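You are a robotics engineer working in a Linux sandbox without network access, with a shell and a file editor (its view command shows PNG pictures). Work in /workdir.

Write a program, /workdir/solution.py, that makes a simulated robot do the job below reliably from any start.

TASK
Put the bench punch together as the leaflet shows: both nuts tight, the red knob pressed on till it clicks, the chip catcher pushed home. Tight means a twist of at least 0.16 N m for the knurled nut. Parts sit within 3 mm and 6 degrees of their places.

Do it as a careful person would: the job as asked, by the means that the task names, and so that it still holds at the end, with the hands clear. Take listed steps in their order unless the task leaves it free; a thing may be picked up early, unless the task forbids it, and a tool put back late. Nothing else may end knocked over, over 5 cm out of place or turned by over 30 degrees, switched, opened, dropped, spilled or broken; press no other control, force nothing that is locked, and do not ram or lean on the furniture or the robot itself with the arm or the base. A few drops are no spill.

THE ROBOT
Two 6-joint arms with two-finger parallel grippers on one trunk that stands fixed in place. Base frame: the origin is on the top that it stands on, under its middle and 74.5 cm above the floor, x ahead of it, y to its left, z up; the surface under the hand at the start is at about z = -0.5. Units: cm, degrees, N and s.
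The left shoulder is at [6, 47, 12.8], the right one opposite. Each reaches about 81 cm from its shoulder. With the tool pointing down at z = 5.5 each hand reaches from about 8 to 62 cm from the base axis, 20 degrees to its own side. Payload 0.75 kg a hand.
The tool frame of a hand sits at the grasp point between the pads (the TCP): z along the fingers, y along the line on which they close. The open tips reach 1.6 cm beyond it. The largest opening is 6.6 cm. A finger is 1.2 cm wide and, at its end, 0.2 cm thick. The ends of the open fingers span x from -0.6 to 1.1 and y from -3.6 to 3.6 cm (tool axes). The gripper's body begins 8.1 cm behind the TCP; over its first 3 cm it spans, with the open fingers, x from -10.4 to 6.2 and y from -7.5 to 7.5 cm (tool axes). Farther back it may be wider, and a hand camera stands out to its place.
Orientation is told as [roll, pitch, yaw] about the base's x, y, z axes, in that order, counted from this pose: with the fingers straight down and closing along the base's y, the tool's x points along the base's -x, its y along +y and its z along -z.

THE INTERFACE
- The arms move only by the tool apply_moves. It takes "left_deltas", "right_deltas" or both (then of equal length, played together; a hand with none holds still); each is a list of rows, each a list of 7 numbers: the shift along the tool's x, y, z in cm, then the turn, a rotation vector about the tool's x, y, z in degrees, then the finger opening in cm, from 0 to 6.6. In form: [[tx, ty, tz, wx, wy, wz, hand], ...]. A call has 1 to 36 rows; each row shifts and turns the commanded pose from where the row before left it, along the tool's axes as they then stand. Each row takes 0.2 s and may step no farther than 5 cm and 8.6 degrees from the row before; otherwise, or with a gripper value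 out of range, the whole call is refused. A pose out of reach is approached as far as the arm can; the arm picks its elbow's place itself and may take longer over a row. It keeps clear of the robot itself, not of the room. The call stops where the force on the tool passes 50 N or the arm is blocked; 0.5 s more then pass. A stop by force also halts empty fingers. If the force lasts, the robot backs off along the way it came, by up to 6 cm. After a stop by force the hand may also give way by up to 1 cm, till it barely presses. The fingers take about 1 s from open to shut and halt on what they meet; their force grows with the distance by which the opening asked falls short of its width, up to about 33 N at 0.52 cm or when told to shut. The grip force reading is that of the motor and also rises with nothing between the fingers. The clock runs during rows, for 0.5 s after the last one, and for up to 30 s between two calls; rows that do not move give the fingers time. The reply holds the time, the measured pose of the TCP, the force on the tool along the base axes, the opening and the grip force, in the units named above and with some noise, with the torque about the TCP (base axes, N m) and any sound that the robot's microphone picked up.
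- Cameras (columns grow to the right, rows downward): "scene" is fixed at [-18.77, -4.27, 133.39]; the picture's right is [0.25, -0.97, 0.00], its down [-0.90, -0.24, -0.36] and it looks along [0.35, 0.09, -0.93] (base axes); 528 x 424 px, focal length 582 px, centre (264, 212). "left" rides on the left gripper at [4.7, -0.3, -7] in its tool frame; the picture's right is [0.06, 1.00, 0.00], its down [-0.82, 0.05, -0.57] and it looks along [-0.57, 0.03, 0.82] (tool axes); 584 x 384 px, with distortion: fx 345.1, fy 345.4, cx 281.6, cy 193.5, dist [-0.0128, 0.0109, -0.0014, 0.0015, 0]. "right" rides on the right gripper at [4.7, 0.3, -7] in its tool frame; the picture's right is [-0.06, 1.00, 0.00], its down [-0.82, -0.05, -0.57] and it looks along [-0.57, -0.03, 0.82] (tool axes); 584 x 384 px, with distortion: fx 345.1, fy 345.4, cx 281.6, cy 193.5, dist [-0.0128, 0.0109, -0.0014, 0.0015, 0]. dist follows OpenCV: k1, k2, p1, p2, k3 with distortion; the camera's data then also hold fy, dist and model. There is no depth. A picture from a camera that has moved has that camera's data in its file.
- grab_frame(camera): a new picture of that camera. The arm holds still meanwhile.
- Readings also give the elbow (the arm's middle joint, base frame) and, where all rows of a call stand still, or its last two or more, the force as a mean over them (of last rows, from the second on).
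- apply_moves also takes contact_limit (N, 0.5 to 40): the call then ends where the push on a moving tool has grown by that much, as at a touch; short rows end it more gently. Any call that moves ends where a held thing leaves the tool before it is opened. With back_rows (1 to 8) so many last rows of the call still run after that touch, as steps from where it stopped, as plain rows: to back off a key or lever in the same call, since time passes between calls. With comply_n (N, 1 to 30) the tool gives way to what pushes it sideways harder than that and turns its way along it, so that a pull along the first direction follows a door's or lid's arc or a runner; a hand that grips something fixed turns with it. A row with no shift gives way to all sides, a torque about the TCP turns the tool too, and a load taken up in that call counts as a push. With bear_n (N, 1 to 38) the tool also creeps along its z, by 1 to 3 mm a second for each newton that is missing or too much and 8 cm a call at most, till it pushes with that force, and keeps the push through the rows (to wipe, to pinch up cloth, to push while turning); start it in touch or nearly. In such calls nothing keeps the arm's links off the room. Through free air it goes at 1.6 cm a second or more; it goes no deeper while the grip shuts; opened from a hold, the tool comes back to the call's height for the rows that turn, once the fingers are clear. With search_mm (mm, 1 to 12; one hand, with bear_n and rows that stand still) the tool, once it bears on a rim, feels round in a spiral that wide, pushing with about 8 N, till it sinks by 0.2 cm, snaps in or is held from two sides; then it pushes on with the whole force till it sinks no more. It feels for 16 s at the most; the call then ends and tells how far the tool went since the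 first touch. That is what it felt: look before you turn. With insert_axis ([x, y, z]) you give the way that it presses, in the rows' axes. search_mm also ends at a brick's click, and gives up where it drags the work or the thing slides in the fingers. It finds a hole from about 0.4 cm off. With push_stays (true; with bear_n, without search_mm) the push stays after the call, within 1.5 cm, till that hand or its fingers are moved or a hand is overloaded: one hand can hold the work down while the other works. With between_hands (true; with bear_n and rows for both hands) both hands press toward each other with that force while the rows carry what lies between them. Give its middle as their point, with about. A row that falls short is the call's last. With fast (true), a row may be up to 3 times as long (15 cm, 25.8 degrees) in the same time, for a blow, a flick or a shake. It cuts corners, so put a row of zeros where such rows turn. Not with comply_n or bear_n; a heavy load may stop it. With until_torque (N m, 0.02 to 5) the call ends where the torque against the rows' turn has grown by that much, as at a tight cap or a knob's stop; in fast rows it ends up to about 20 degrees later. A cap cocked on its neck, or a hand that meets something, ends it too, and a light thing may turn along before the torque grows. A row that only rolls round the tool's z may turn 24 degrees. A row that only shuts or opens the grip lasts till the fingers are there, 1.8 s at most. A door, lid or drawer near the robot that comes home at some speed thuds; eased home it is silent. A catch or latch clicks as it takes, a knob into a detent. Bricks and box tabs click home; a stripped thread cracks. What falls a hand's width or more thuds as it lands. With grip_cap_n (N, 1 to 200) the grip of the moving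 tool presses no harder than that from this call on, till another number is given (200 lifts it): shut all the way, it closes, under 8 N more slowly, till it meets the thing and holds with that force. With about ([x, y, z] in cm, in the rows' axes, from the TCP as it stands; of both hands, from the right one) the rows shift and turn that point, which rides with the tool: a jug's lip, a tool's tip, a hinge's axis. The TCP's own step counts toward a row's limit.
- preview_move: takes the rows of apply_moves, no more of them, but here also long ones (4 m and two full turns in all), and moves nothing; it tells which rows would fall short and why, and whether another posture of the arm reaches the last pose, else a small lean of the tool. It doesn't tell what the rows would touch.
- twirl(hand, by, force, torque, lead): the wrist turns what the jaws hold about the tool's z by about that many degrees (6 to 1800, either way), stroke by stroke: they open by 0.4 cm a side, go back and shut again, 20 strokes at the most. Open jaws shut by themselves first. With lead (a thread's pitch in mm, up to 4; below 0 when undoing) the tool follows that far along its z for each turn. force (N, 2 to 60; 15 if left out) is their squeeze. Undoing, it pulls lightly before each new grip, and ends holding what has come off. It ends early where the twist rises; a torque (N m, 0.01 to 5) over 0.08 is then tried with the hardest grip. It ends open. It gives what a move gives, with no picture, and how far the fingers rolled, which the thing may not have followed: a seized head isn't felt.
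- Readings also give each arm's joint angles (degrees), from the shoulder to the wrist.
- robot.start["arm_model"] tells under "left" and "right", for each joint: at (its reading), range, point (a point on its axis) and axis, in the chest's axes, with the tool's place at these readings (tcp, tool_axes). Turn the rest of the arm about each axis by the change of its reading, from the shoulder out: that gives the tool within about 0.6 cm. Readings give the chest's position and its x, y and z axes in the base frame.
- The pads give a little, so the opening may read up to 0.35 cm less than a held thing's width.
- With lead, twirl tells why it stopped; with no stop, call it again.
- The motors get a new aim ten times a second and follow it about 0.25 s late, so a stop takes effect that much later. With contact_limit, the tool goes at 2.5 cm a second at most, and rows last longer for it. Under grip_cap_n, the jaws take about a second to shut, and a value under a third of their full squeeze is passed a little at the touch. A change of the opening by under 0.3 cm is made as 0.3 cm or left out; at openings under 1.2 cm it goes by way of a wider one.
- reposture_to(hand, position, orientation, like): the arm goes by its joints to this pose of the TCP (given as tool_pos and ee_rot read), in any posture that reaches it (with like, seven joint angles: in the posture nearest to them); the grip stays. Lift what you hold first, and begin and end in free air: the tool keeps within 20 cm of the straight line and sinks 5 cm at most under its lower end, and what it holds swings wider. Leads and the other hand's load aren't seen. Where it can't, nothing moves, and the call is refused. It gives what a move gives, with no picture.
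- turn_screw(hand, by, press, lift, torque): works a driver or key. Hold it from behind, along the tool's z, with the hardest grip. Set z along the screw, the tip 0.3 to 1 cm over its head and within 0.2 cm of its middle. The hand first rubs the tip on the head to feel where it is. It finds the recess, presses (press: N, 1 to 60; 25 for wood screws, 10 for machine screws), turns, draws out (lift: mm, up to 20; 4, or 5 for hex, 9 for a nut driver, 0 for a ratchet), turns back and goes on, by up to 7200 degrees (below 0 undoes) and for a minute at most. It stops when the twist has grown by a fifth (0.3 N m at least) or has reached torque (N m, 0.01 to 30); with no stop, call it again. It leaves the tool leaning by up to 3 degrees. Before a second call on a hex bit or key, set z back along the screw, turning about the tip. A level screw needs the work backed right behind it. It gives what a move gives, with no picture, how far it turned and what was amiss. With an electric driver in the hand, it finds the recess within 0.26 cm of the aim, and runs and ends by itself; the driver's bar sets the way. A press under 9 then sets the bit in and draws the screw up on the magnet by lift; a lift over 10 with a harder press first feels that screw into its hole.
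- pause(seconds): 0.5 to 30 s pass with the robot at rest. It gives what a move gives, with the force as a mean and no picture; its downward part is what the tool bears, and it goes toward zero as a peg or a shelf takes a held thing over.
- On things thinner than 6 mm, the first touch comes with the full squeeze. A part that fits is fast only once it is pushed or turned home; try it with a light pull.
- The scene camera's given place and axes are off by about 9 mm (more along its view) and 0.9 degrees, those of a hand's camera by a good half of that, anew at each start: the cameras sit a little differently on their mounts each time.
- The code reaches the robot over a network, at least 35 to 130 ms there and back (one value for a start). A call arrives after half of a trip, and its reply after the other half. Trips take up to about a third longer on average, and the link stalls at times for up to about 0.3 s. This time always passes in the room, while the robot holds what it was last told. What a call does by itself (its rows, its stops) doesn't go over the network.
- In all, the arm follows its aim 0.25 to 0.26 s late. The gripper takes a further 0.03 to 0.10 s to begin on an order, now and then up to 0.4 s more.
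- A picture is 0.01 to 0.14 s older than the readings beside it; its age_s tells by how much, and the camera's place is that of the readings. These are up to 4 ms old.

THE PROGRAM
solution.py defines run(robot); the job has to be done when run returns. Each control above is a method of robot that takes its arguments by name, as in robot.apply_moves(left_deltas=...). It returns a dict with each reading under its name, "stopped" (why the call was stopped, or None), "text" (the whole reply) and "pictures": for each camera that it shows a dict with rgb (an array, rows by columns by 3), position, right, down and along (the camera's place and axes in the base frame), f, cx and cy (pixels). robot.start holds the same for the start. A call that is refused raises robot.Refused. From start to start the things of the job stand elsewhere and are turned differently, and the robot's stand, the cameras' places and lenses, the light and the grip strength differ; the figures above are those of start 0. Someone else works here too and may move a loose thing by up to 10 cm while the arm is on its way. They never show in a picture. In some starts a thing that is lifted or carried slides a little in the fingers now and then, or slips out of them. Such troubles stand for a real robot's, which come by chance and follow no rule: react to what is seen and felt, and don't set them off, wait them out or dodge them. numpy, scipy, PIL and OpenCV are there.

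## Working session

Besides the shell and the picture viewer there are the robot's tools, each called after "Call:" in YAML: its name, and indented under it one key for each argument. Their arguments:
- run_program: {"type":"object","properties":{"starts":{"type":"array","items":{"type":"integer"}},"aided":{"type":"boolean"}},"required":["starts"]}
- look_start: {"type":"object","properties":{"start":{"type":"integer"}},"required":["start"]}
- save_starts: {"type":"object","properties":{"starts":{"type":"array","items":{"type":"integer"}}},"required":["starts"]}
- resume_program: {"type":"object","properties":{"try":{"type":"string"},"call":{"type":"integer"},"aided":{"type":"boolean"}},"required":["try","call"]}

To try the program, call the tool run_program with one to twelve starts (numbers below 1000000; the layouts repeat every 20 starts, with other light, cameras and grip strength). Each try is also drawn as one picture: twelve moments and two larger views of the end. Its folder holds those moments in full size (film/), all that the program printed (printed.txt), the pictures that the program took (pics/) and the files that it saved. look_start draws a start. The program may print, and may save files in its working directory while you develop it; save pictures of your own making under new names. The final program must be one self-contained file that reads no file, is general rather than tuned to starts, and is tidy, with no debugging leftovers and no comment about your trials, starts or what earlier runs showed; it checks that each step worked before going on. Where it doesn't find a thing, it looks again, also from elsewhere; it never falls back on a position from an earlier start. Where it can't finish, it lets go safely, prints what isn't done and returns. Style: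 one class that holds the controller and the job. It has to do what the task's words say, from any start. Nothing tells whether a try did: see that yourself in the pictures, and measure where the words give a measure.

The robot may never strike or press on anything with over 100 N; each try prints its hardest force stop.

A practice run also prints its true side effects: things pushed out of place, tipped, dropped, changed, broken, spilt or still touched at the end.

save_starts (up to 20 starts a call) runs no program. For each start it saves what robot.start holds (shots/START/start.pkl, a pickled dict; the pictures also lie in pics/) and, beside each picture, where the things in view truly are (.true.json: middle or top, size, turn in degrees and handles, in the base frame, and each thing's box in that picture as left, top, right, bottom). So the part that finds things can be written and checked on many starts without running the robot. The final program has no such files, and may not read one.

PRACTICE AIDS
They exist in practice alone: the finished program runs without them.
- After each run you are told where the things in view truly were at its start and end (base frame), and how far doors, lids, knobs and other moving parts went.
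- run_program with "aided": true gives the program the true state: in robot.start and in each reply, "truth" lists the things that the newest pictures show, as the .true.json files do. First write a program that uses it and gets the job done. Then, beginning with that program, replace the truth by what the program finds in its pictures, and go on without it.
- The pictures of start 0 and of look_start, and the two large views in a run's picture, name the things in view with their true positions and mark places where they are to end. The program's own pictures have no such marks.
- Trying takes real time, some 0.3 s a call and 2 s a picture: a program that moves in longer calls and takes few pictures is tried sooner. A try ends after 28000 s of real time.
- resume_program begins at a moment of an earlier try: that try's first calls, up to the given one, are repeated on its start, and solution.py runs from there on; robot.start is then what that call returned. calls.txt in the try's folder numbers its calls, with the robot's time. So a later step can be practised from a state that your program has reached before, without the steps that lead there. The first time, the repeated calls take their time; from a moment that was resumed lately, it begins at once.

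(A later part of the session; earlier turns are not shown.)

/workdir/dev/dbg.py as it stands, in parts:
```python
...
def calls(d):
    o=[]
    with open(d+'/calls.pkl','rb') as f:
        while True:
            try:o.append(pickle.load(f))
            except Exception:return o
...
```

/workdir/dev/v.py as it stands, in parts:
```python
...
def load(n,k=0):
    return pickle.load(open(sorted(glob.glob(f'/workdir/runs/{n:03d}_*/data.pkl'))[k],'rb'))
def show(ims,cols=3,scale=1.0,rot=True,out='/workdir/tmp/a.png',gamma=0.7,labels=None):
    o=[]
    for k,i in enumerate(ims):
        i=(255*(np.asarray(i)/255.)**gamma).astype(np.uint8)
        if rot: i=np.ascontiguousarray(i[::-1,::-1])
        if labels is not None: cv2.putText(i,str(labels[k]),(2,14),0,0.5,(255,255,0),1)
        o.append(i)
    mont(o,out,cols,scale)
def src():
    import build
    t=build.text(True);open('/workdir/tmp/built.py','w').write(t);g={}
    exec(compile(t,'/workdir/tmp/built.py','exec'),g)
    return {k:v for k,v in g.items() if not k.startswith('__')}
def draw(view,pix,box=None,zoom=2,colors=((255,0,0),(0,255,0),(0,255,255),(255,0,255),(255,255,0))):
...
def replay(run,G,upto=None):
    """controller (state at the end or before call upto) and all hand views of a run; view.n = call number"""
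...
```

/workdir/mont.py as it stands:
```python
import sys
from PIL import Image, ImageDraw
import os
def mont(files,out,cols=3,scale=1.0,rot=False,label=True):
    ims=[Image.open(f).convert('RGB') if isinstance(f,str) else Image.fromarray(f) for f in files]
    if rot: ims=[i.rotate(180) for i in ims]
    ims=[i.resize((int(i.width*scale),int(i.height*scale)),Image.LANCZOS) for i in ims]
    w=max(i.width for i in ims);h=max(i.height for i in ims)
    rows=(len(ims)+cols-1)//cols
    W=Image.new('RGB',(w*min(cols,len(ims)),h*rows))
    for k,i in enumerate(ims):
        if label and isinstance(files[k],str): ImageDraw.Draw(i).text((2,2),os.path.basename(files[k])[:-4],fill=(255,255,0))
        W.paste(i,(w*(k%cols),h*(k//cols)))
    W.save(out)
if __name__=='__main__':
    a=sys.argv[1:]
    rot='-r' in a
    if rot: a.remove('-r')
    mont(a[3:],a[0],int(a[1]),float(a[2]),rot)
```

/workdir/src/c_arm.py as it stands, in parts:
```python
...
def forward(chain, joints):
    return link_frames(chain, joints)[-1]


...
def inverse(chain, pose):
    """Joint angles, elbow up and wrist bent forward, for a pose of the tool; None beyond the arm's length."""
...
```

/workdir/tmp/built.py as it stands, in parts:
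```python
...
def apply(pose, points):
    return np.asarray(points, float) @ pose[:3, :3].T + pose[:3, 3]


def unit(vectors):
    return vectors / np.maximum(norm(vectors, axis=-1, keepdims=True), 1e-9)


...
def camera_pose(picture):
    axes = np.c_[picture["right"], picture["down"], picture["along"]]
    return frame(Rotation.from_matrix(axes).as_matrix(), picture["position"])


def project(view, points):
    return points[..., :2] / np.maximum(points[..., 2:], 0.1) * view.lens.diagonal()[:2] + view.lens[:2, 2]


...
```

```bash
cd /workdir && ls runs | tail -20; tail -40 runs/022_start35/log.txt; ls runs/022_start35 runs/022_start35/pics | head -80; cat dev/pics.py dev/ov.py dev/v.py
```

```text
011_start28
011_start29
011_start30
011_start31
012_start0
013_start20
013_start21
013_start27
013_start29
013_start33
013_start35
014_start35
015_start35
016_start35
017_start35
018_start35
019_start35
020_start35
021_start35
022_start35
 612  1402    9 plan knob 2.06 l5:1.6 l49:1.7 [28.58 4.09]
 614  1413    9   before grip 0.44 74.64 [-0.06 -0.04 0.00 -0.03 0.04 0.01]
 618  1420    9     sneak 3 [0.06 0.05 0.05] [0.10 -0.04 -0.03 0.04 -0.13 -0.19]
 619  1421    9   gripped knob 4.22 4.36
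 621  1424    9   in hand knob 0.57 76.38 True [-0.02 0.05 0.11 -0.26 0.10 0.11]
 623  1431    9   in hand knob 0.55 57.14 True [0.16 0.03 -0.07 0.03 3.41 -0.01]
 623  1431   10   base 0.78 142.99 True [-0.07 -0.06 0.03 -0.02 0.10 0.22]
 627  1438   10     sneak 3 [-0.02 0.06 0.02] [0.07 -0.13 0.25 1.06 -0.04 1.27]
 627  1438   10   hover 0 [-0.06 -0.00 0.42]
 628  1442   10   down 0.10 [0.05 -0.06 0.15]
 629  1442   10   in hand knob 0.60 80.33 True [-0.11 -0.03 0.01 -0.67 -3.55 0.39]
 629  1442   10   base 0.87 190.41 True [0.05 0.03 0.09 0.13 0.10 -0.20]
 629  1442   10   seen [0.24 -0.02 -0.73] TRUE [-0.00 0.10 12.20]t4 y-17 base [-0.26 -0.38 0.11]
 637  1460   10     sneak 3 [0.07 0.03 -0.24] [0.05 0.16 0.20 0.11 0.23 0.38]
 639  1464   10   bear [-0.00 -0.00 -10.00] [0.10 1.20 10.40] [-0.03 0.01 -0.02]
 640  1466   10   bear [-0.00 -0.00 -18.00] [-2.60 3.40 18.10] [-0.01 -0.00 -0.02]
 641  1468   10   bear [-0.00 -0.00 -24.00] [0.10 1.20 24.00] [-0.00 0.01 -0.01]
 642  1468   10   >> apply_moves None heard: snap
 642  1469   10   bear [-0.00 -0.00 -28.00] [-2.00 6.20 22.70] [0.00 -0.00 -0.12]
 643  1471   10   bear [0.00 0.00 0.00] [2.10 -4.40 0.60] [0.01 0.02 0.03]
 646  1476   10   base 0.82 457.22 True [0.06 -0.02 0.13 -0.60 0.06 -0.17]
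 646  1476   10 confirm knob 0.72 108.94 0.15 [-0.08 0.12 0.08 0.17 1.06 -0.00] TRUE [-0.00 0.10 12.00]t0 y-17 base [-0.20 -0.40 0.11]
 648  1480   11   base 0.81 708.31 True [-0.04 0.04 0.04 -0.67 -0.17 -0.03]
 648  1480   11 confirm knob 0.65 192.20 0.07 [-0.03 0.01 0.06 0.06 0.19 0.00] TRUE [-0.00 0.10 12.00]t0 y-17 base [-0.24 -0.36 0.11]
 648  1480   11 DONE 10 knob
 652  1489   11 inspect catcher 2 catcher 0.60 47.67 tilt 2.07 [23.30 34.41 0.18] [-0.01 0.09 -0.02]
 652  1489   12 plan catcher 1.17 l21:2.0 l19:0.4 [28.83 8.14]
 654  1493   12   before grip 0.42 88.07 [0.01 -0.03 0.01 0.02 0.09 0.90]
 658  1500   12     sneak 3 [0.00 -0.04 0.08] [-0.03 -0.10 -0.10 -0.06 -0.18 -0.28]
 659  1501   12   gripped catcher 2.32 2.36
 661  1504   12   in hand catcher 0.63 81.77 True [-0.14 0.00 -0.02 1.01 1.82 -0.86]
 664  1516   13   in hand catcher 0.70 89.39 True [-0.03 -0.02 -0.03 0.38 -0.24 0.45]
 664  1516   13   base 0.89 99.73 True [0.04 0.05 0.15 -0.12 -0.24 0.46]
 668  1523   13     sneak 3 [-0.12 -0.08 -0.04] [-0.09 0.13 -0.10 0.26 -0.19 -0.02]
 670  1525   13   slid [0.02 -7.68 -0.33 -6.82 -0.45 -0.17] [0.20 -0.70 2.60] TRUE [-0.11 -8.70 2.10]t7 y177 base [-0.20 -0.31 0.11]
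 672  1530   13   slid [-0.18 -6.36 -1.02 -7.89 -0.64 0.47] [-4.10 14.50 1.90] TRUE [-0.23 -7.30 1.40]t6 y177 base [-0.20 -0.31 0.11]
 674  1535   13   slid [-0.43 -4.11 -0.85 -2.37 -0.36 -0.07] [-3.10 14.20 5.30] TRUE [-0.43 -7.30 1.60]t13 y177 base [-0.20 -2.31 0.11]
 676  1543   13   slid [-0.80 -0.99 -0.87 -2.37 -0.39 0.28] [-4.00 18.50 4.70] TRUE [-0.43 -7.30 1.60]t13 y177 base [-0.00 -5.41 0.11]
 680  1551   13   base 0.24 159.56 False [-1.55 0.43 0.01 0.79 -0.05 0.25]
 680  1551   13 TROUBLE the base is not where it was
runs/022_start35:
calls.pkl
calls.txt
film
film.png
log.txt
pics
printed.txt
solution.py

runs/022_start35/pics:
625_left.json
625_left.png
627_left.json
627_left.png
635_left.json
635_left.png
642_left.json
642_left.png
647_left.json
647_left.png
649_left.json
649_left.png
651_left.json
651_left.png
653_left.json
653_left.png
655_left.json
655_left.png
657_left.json
657_left.png
659_left.json
659_left.png
661_left.json
661_left.png
664_left.json
664_left.png
666_left.json
666_left.png
668_left.json
668_left.png
675_left.json
675_left.png
677_left.json
677_left.png
683_left.json
683_left.png
701_left.json
701_left.png
703_left.json
703_left.png
705_left.json
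705_left.png
707_left.json
707_left.png
709_left.json
709_left.png
716_left.json
716_left.png
719_left.json
719_left.png
725_left.json
725_left.png
727_left.json
727_left.png
729_left.json
729_left.png
731_left.json
731_left.png
736_left.json
736_left.png
"""pics.py run n n n ... : hand pictures at or just before these calls"""
from v import *
G=src();ims=[];lab=[];run=None
for a in sys.argv[1:]:
    if '_' in a: run=a;A,V,C=replay(run,G);continue
    n=max(k for k in V.idx if k<=int(a));ims.append(V[n].rgb);lab.append(run[-2:]+':%d'%n)
show(ims,3,.8,labels=lab)
"""ov.py run n n n ... : hand pictures at or just before these calls, with the model as it stood right after"""
from v import *
import dbg
G=src();globals().update(G);ims=[];lab=[];run=None;zoom=1.2;cols=2
for a in sys.argv[1:]:
    if a[0]=='z': zoom=float(a[1:]);cols=max(1,int(1500/584/zoom));continue
    if '_' in a: run=a;A,V,C=replay(run,G);continue
    n=max(k for k in V.idx if k<=int(a));v=V[n]
    c=([c for c in C if c['n']==n+1] or C[-1:])[0];dbg.restore(A,pickle.loads(c['state']))
    cam=A.camera(v);P=[(t,cam@t.pose) for t in A.things if t.pose is not None]
    if v.hand.held: P.append((v.hand.held,v.hand.mount@v.hand.grip))
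    v.blockers=[(t,inv(p)) for t,p in P]
    ims.append(draw(v,[visible_edges(v,t,p)[1] for t,p in P[::-1]],zoom=zoom));lab.append(run[-2:]+':%d'%n)
show(ims,cols,1,labels=lab,gamma=0.6)
import sys,pickle,glob; sys.path.insert(0,'/workdir'); sys.path.insert(0,'/workdir/dev')
import numpy as np, cv2
from mont import mont
from lib0 import *
np.set_printoptions(precision=3,suppress=True,linewidth=170)
def load(n,k=0):
    return pickle.load(open(sorted(glob.glob(f'/workdir/runs/{n:03d}_*/data.pkl'))[k],'rb'))
def show(ims,cols=3,scale=1.0,rot=True,out='/workdir/tmp/a.png',gamma=0.7,labels=None):
    o=[]
    for k,i in enumerate(ims):
        i=(255*(np.asarray(i)/255.)**gamma).astype(np.uint8)
        if rot: i=np.ascontiguousarray(i[::-1,::-1])
        if labels is not None: cv2.putText(i,str(labels[k]),(2,14),0,0.5,(255,255,0),1)
        o.append(i)
    mont(o,out,cols,scale)
def src():
    import build
    t=build.text(True);open('/workdir/tmp/built.py','w').write(t);g={}
    exec(compile(t,'/workdir/tmp/built.py','exec'),g)
    return {k:v for k,v in g.items() if not k.startswith('__')}
def draw(view,pix,box=None,zoom=2,colors=((255,0,0),(0,255,0),(0,255,255),(255,0,255),(255,255,0))):
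    im=np.clip(view.rgb,0,255).astype(np.uint8)
    if box is not None:
        x0,y0,w,h=[int(b) for b in box]
        im=cv2.copyMakeBorder(im,1000,1000,1000,1000,cv2.BORDER_CONSTANT)[y0+1000:y0+1000+h,x0+1000:x0+1000+w]
    else: x0=y0=0
    im=cv2.resize(im,None,fx=zoom,fy=zoom,interpolation=cv2.INTER_CUBIC)
    for k,P in enumerate(pix):
        for u,v in P:
            u=int(round((u-x0+.5)*zoom-.5));v=int(round((v-y0+.5)*zoom-.5))
            if 0<=u<im.shape[1] and 0<=v<im.shape[0]: im[v:v+1+(zoom>=2),u:u+1+(zoom>=2)]=colors[k%len(colors)]
    return im
class Still:
    Refused=ValueError
    def __init__(s,start): s.start=start
def at(run,n,G):
    """controller as it stood before call n"""
    import dbg
    C=dbg.calls('/workdir/runs/'+run);first=C[0].get('first') or C[0]['reply']
    A=G['PunchAssembler'](Still(first));c=[c for c in C if c['n']==n][0];dbg.restore(A,pickle.loads(c['state']));dbg._S['echo']=True
    return A,c,C
def replay(run,G,upto=None):
    """controller (state at the end or before call upto) and all hand views of a run; view.n = call number"""
    import dbg,os
    C=dbg.calls('/workdir/runs/'+run);first=C[0].get('first') or C[0]['reply']
    A=G['PunchAssembler'](Still(first));dbg._S['echo']=True
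    c=[c for c in C if c.get('state') and (upto is None or c['n']<=upto)][-1];dbg.restore(A,pickle.loads(c['state']))
    files=[f for f in sorted(glob.glob(f'/workdir/runs/{run}/pics/*.png'),key=lambda f:int(os.path.basename(f).split('_')[0])) if not os.path.basename(f).startswith('000_')]
    grabs=[c for c in C if c['name']=='grab_frame'];files=files[len(files)-len(grabs):] if C[0].get('first') else files
    class V(dict):
        def __missing__(s,n):
            c,f=s.idx[n];cam=c['kw']['camera'];p=dict(c['reply']['pictures'][cam]);p['rgb']=cv2.imread(f)[:,:,::-1]
            v=G['make_view'](p);v.n=n;v.file=f;v.picture=p;v.hand=None;v.load=None;v.fixed=np.linalg.inv(G['camera_pose'](p))
            if cam!='scene':
                S=pickle.loads(c['state']);st=S['hands'][cam=='right'];h=A.hands[cam=='right']
                v.hand,v.read,v.width=h,G['inverse'](h.chain,G['camera_pose'](p)@h.told_mount),st['width']
                v.load=None if st['held'] is None else (G['make_thing'](S['things'][st['held']]['kind']),st['grip'])
                G['mask_fingers'](v,h.finger_mount,st['width'])
            s[n]=v;return v
    views=V();views.idx={c['n']:(c,f) for c,f in zip(grabs,files)}
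    return A,views,C
def closeups(run):
    """[(kind, seed point, [call numbers of views])] and the survey's call numbers"""
    import dbg
    C=dbg.calls('/workdir/runs/'+run);g=[c['n'] for c in C if c['name']=='grab_frame' and c['kw']['camera']!='scene']
    sc=[c['n'] for c in C if c['name']=='grab_frame' and c['kw']['camera']=='scene'][-1];out=[]
    for l in open(f'/workdir/runs/{run}/log.txt'):
        w=l.replace('[','').replace(']','').split()
        if len(w)>6 and w[3]=='VIEW' and int(w[5]): out.append((w[4],np.array(w[6:9],float),[n for n in g if n<=int(w[0])][-int(w[5]):]))
    return out,[n for n in g if n<sc],sc
def crop(A,G,v,p,pix=(),size=5.5,out=200):
    q=G['apply'](A.camera(v),p);c=G['project'](v,q);w=int(size*345/q[2]);return cv2.resize(draw(v,pix,(c[0]-w/2,c[1]-w/2,w,w),out/w),(out,out),interpolation=cv2.INTER_NEAREST)
```

```bash
cd /workdir/dev && python3 ov.py z1.25 022_start35 664 670 672 674
```

```text
(no output)
```

View /workdir/tmp/a.png

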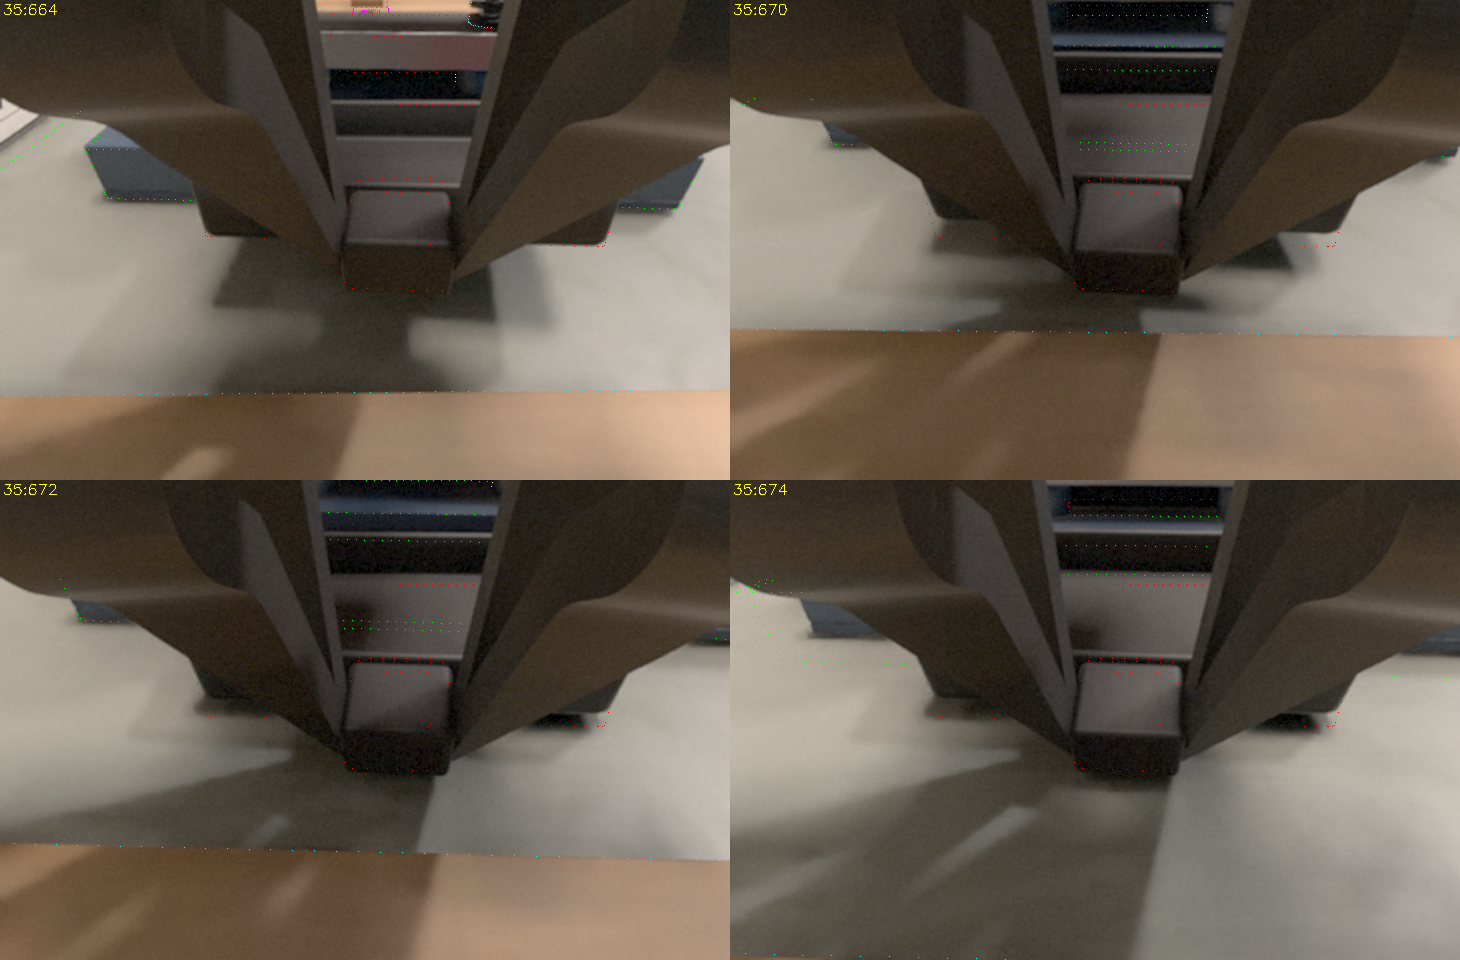

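```bash
cd /workdir/dev && cat > t_cat.py <<'E'
from v import *
import dbg
G=src();globals().update(G)
run=sys.argv[1]
C=dbg.calls('/workdir/runs/'+run)
for c in C:
    if c['n']>=int(sys.argv[2]) and c['name']=='grab_frame':
        for t in c['reply'].get('truth',[]):
            if t['name'] in('chip catcher','bench punch base'): print(c['n'],{k:v for k,v in t.items() if k not in('box','boxes')})
E
python3 t_cat.py 022_start35 650; cat ../runs/022_start35/printed.txt | head -40
```

```text
650 {'name': 'bench punch base', 'centre': [28.5, 3.1, 5.3], 'size': [23.6, 10.0, 11.9], 'yaw': 177.0, 'tilt': 0, 'foot_top_z': [-0.6, 11.3]}
650 {'name': 'chip catcher', 'centre': [23.9, 34.1, 1.1], 'size': [10.9, 8.9, 1.8], 'yaw': -25.0, 'tilt': 0, 'foot_top_z': [0.2, 2.0]}
652 {'name': 'bench punch base', 'centre': [28.5, 3.1, 5.3], 'size': [23.6, 10.0, 11.9], 'yaw': 177.0, 'tilt': 0, 'foot_top_z': [-0.6, 11.3]}
652 {'name': 'chip catcher', 'centre': [23.9, 34.1, 1.1], 'size': [10.9, 8.9, 1.8], 'yaw': -25.0, 'tilt': 0, 'foot_top_z': [0.2, 2.0]}
654 {'name': 'bench punch base', 'centre': [28.5, 3.1, 5.3], 'size': [23.6, 10.0, 11.9], 'yaw': 177.0, 'tilt': 0, 'foot_top_z': [-0.6, 11.3]}
654 {'name': 'chip catcher', 'centre': [23.9, 34.1, 1.1], 'size': [10.9, 8.9, 1.8], 'yaw': -25.0, 'tilt': 0, 'foot_top_z': [0.2, 2.0]}
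661 {'name': 'bench punch base', 'centre': [28.5, 3.1, 5.3], 'size': [23.6, 10.0, 11.9], 'yaw': 177.0, 'tilt': 0, 'foot_top_z': [-0.6, 11.3]}
661 {'name': 'chip catcher', 'centre': [23.7, 34.1, 5.2], 'size': [10.9, 8.9, 1.8], 'yaw': -24.0, 'tilt': 1, 'foot_top_z': [4.2, 6.3]}
664 {'name': 'bench punch base', 'centre': [28.5, 3.1, 5.3], 'size': [23.6, 10.0, 11.9], 'yaw': 177.0, 'tilt': 0, 'foot_top_z': [-0.6, 11.3]}
664 {'name': 'chip catcher', 'centre': [28.4, 11.7, 3.0], 'size': [10.9, 8.9, 1.8], 'yaw': 176.0, 'tilt': 4, 'foot_top_z': [1.7, 4.4]}
670 {'name': 'bench punch base', 'centre': [28.5, 3.1, 5.3], 'size': [23.6, 10.0, 11.9], 'yaw': 177.0, 'tilt': 0, 'foot_top_z': [-0.6, 11.3]}
670 {'name': 'chip catcher', 'centre': [28.7, 11.8, 1.5], 'size': [10.9, 8.9, 1.8], 'yaw': 177.0, 'tilt': 7, 'foot_top_z': [0.0, 3.0]}
672 {'name': 'bench punch base', 'centre': [28.5, 3.1, 5.3], 'size': [23.6, 10.0, 11.9], 'yaw': 177.0, 'tilt': 0, 'foot_top_z': [-0.6, 11.3]}
672 {'name': 'chip catcher', 'centre': [28.8, 10.4, 0.8], 'size': [10.9, 8.9, 1.8], 'yaw': 177.0, 'tilt': 6, 'foot_top_z': [-0.7, 2.2]}
674 {'name': 'bench punch base', 'centre': [28.5, 1.1, 5.3], 'size': [23.6, 10.0, 11.9], 'yaw': 177.0, 'tilt': 0, 'foot_top_z': [-0.6, 11.3]}
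674 {'name': 'chip catcher', 'centre': [29.0, 8.4, 1.0], 'size': [10.9, 8.9, 1.8], 'yaw': 177.0, 'tilt': 13, 'foot_top_z': [-0.9, 2.9]}
676 {'name': 'bench punch base', 'centre': [28.7, -2.0, 5.3], 'size': [23.6, 10.0, 11.9], 'yaw': 177.0, 'tilt': 0, 'foot_top_z': [-0.6, 11.3]}
676 {'name': 'chip catcher', 'centre': [29.2, 5.3, 1.0], 'size': [10.9, 8.9, 1.8], 'yaw': 177.0, 'tilt': 13, 'foot_top_z': [-0.8, 2.9]}
680 {'name': 'bench punch base', 'centre': [28.7, -2.3, 5.3], 'size': [23.6, 10.0, 11.9], 'yaw': 178.0, 'tilt': 0, 'foot_top_z': [-0.6, 11.3]}
680 {'name': 'chip catcher', 'centre': [28.8, 5.0, 0.6], 'size': [10.9, 8.9, 1.8], 'yaw': 178.0, 'tilt': 7, 'foot_top_z': [-0.8, 2.0]}
```

View /workdir/runs/022_start35/film.png

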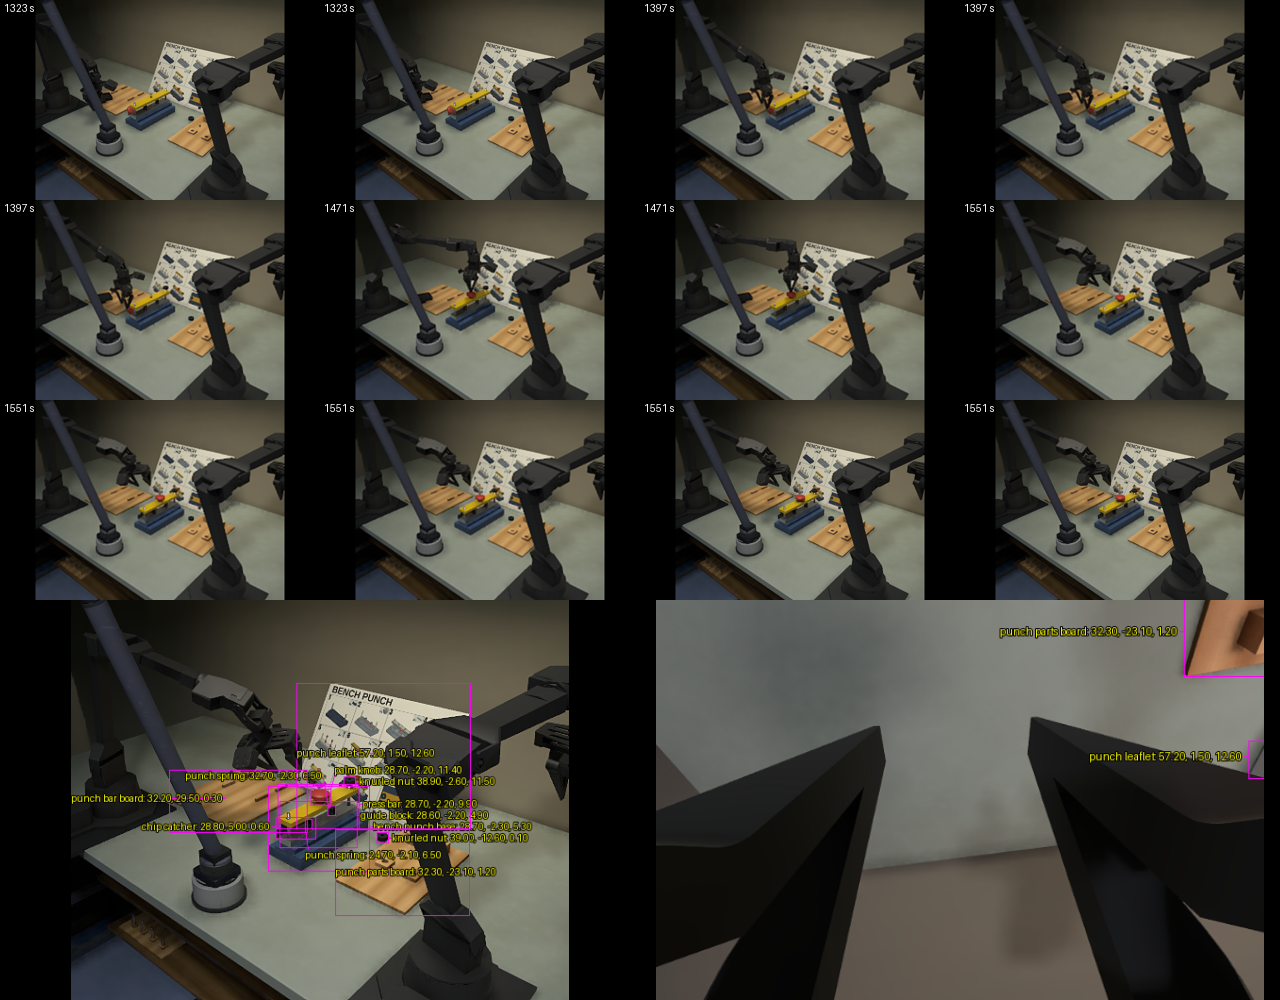

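```bash
cd /workdir/dev && cat > t_mouth.py <<'E'
from v import *
import dbg
G=src();globals().update(G)
best=[]
for run in ['013_start20','013_start21','013_start27','013_start29','013_start33','013_start35','020_start35','022_start35']:
    A,V,C=replay(run,G)
    for n,(c,f) in V.idx.items():
        cam=c['kw']['camera']
        if cam=='scene' or n<60: continue
        S=pickle.loads(c['state']);b=[t for t in S['things'] if t['kind']=='base'][0]['pose']
        if b is None: continue
        st=S['hands'][cam=='right'];h=A.hands[cam=='right']
        q=inverse(h.chain,camera_pose(c['reply']['pictures'][cam])@h.told_mount)
        if q is None: continue
        T=st['mount']@inv(forward(h.chain,q+st['offsets']))@b
        eye=inv(T)[:3,3]
        for s in (-1,1):
            P=np.array([5.8*s,-4.3,1.5]);p=apply(T,P);d=unit(eye-P)
            if p[2]>3 and abs(p[0]/p[2])<0.7 and -0.5<p[1]/p[2]<0.0 and d[1]<-0.15 and d[0]*s<-0.1: best.append((p[2],run,n,s,p))
best.sort(key=lambda e:e[0]);ims=[];lab=[]
for d,run,n,s,p in best[:12]:
    A,V,C=replay(run,G);v=V[n];c=project(v,p);w=int(6*345/p[2])
    ims.append(cv2.resize(draw(v,[],(c[0]-w/2,c[1]-w/2,w,w),360/w),(360,360)));lab.append('%s %d %d'%(run,n,s))
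show(ims,4,1,labels=lab,gamma=0.5)
E
python3 t_mouth.py
```

```text
(no output)
```

View /workdir/tmp/a.png

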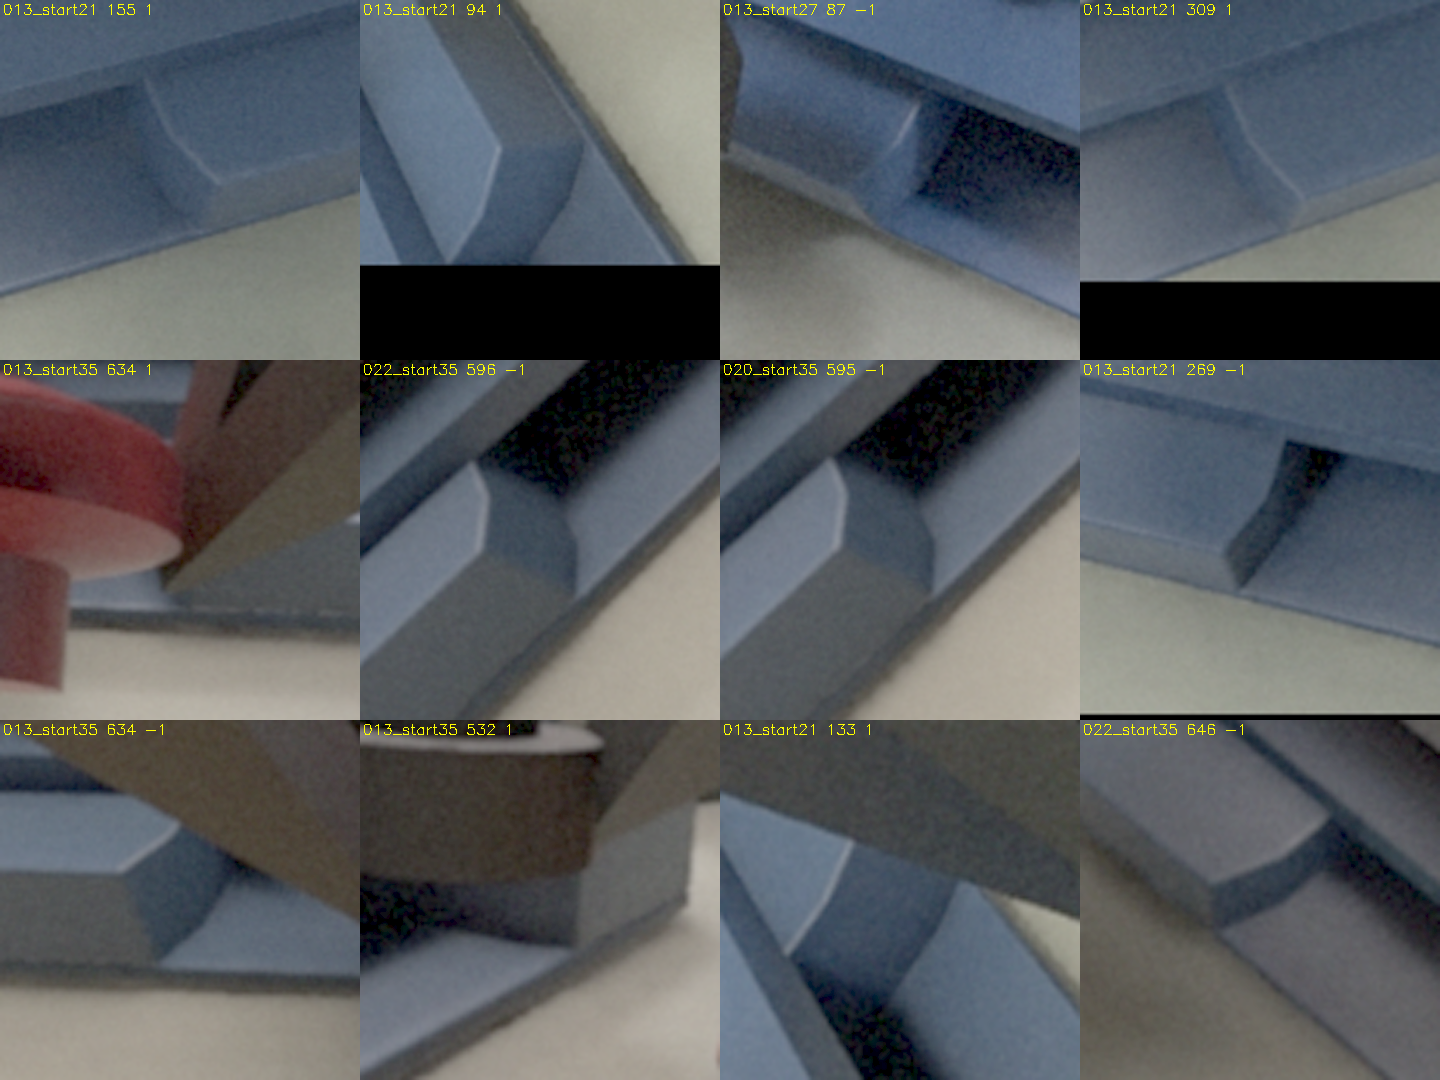

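```bash
cd /workdir && grep -E "twist|back|stroke|>>" runs/019_start35/log.txt | cut -c1-170 | head -50; cat dev/sub.py; python3 - <<'E'
import json
for n in range(20):
    t=json.load(open(f'/workdir/shots/{n}/pics/000_scene.true.json'))
    t=t if isinstance(t,list) else t.get('things',t)
    b=[x for x in t if x['name']=='bench punch base'][0];c=[x for x in t if x['name']=='chip catcher']
    print(n,b['centre'][:2],b['yaw'],c and (c[0]['centre'],c[0]['yaw'],c[0]['tilt']))
E
```

```text
 584  1350    1   stroke [-0.04 0.03 0.77] TRUE [-10.20 0.26 12.10]t0 y-88 base [-0.33 -0.37 0.11]
 586  1355    1   back [0.24 -0.31 -0.69] 0.07
 596  1377    2   stroke [-0.03 0.00 0.65] TRUE [-10.20 0.26 12.00]t0 y-55 base [-0.33 -0.37 0.11]
 598  1382    2   back [0.16 -0.19 -0.41] 0.11
 608  1406    2   stroke [-0.07 0.01 0.52] TRUE [-10.20 0.26 11.90]t0 y-20 base [-0.33 -0.27 0.11]
 610  1411    2   back [-0.14 0.04 -0.01] 0.06
 616  1426    2   stroke [-0.06 0.02 0.42] TRUE [-10.20 0.26 11.80]t0 y13 base [-0.33 -0.27 0.11]
 618  1431    2   back [-0.05 0.12 0.03] 0.10
 624  1446    2   stroke [-0.06 0.01 0.32] TRUE [-10.20 0.26 11.70]t0 y44 base [-0.33 -0.27 0.11]
 626  1452    2   back [-0.20 0.35 -0.50] 0.10
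 636  1474    2   stroke [-0.05 0.03 0.20] TRUE [-10.20 0.26 11.50]t0 y78 base [-0.33 -0.27 0.11]
 638  1479    2   back [0.32 -0.34 0.10] 0.11
 648  1501    3   stroke [-0.04 0.01 0.09] TRUE [-10.20 0.26 11.40]t0 y112 base [-0.33 -0.27 0.11]
 650  1506    3   back [0.10 -0.18 0.40] 0.05
 657  1516    3   >> apply_moves stopped in row 7 (left hand): the torque grew by the amount asked; the commanded pose is now the measured one stopped in row 7 (left hand
 659  1522    3   twist 0.12 0.05 -112.99 -114.58 [-0.20 0.08 0.09]
 660  1523    3   twist 0.37 0.05 -111.79 -113.70 [-0.20 0.08 0.09]
 707  1625   10   >> apply_moves stopped in row 5 (left hand): the held thing left the tool; the commanded pose is now the measured one stopped in row 5 (left hand): the 
def sub(f,a,b):
    f='/workdir/'+f;s=open(f).read();assert s.count(a)==1,(f,a,s.count(a));open(f,'w').write(s.replace(a,b))
def between(f,a,b,new):
    f='/workdir/'+f;s=open(f).read();i=s.index(a);j=s.index(b,i) if b else len(s);open(f,'w').write(s[:i]+new+s[j:])
0 [31.2, 5.2] 178.0 ([26.9, 46.1, 1.2], -37.0, 0)
1 [26.3, 1.4] -33.0 ([22.2, 42.1, 0.7], -142.0, 0)
2 [28.4, 2.4] -77.0 ([25.2, 33.8, 1.5], 97.0, 0)
3 [30.8, -0.8] -15.0 ([26.0, 31.4, 0.8], 39.0, 0)
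4 [26.2, -4.3] 159.0 ([19.9, 27.2, 1.3], -78.0, 0)
5 [23.1, -2.7] -176.0 ([20.6, 33.3, 1.5], 6.0, 0)
6 [33.1, -3.2] -32.0 ([24.8, 35.5, 1.3], -84.0, 8)
7 [29.4, 2.9] -177.0 ([20.5, 38.1, 1.1], -122.0, 0)
8 [22.8, -3.9] 36.0 ([19.4, 30.6, 1.0], -149.0, 0)
9 [33.1, -1.0] -180.0 ([23.9, 27.3, 0.8], 91.0, 0)
10 [31.6, -4.4] -15.0 ([21.1, 31.7, 1.4], -85.0, 0)
11 [25.1, 3.7] -178.0 ([15.3, 30.4, 0.7], 13.0, 0)
12 [28.9, -7.0] -137.0 ([27.7, 23.5, 1.1], -2.0, 0)
13 [27.7, -5.5] 92.0 ([19.3, 28.9, 1.5], 172.0, 0)
14 [29.5, -5.0] 8.0 ([17.2, 32.5, 0.8], -79.0, 0)
15 [28.5, 3.1] 178.0 ([23.9, 34.1, 1.1], -25.0, 0)
16 [26.9, -5.8] 15.0 ([18.2, 31.9, 0.8], -84.0, 0)
17 [26.0, -9.0] -8.0 ([24.9, 33.6, 1.0], -7.0, 0)
18 [28.0, -8.3] -20.0 ([26.6, 34.3, 0.8], 6.0, 0)
19 [31.7, 3.6] 154.0 ([28.0, 41.5, 1.0], 113.0, 0)
```

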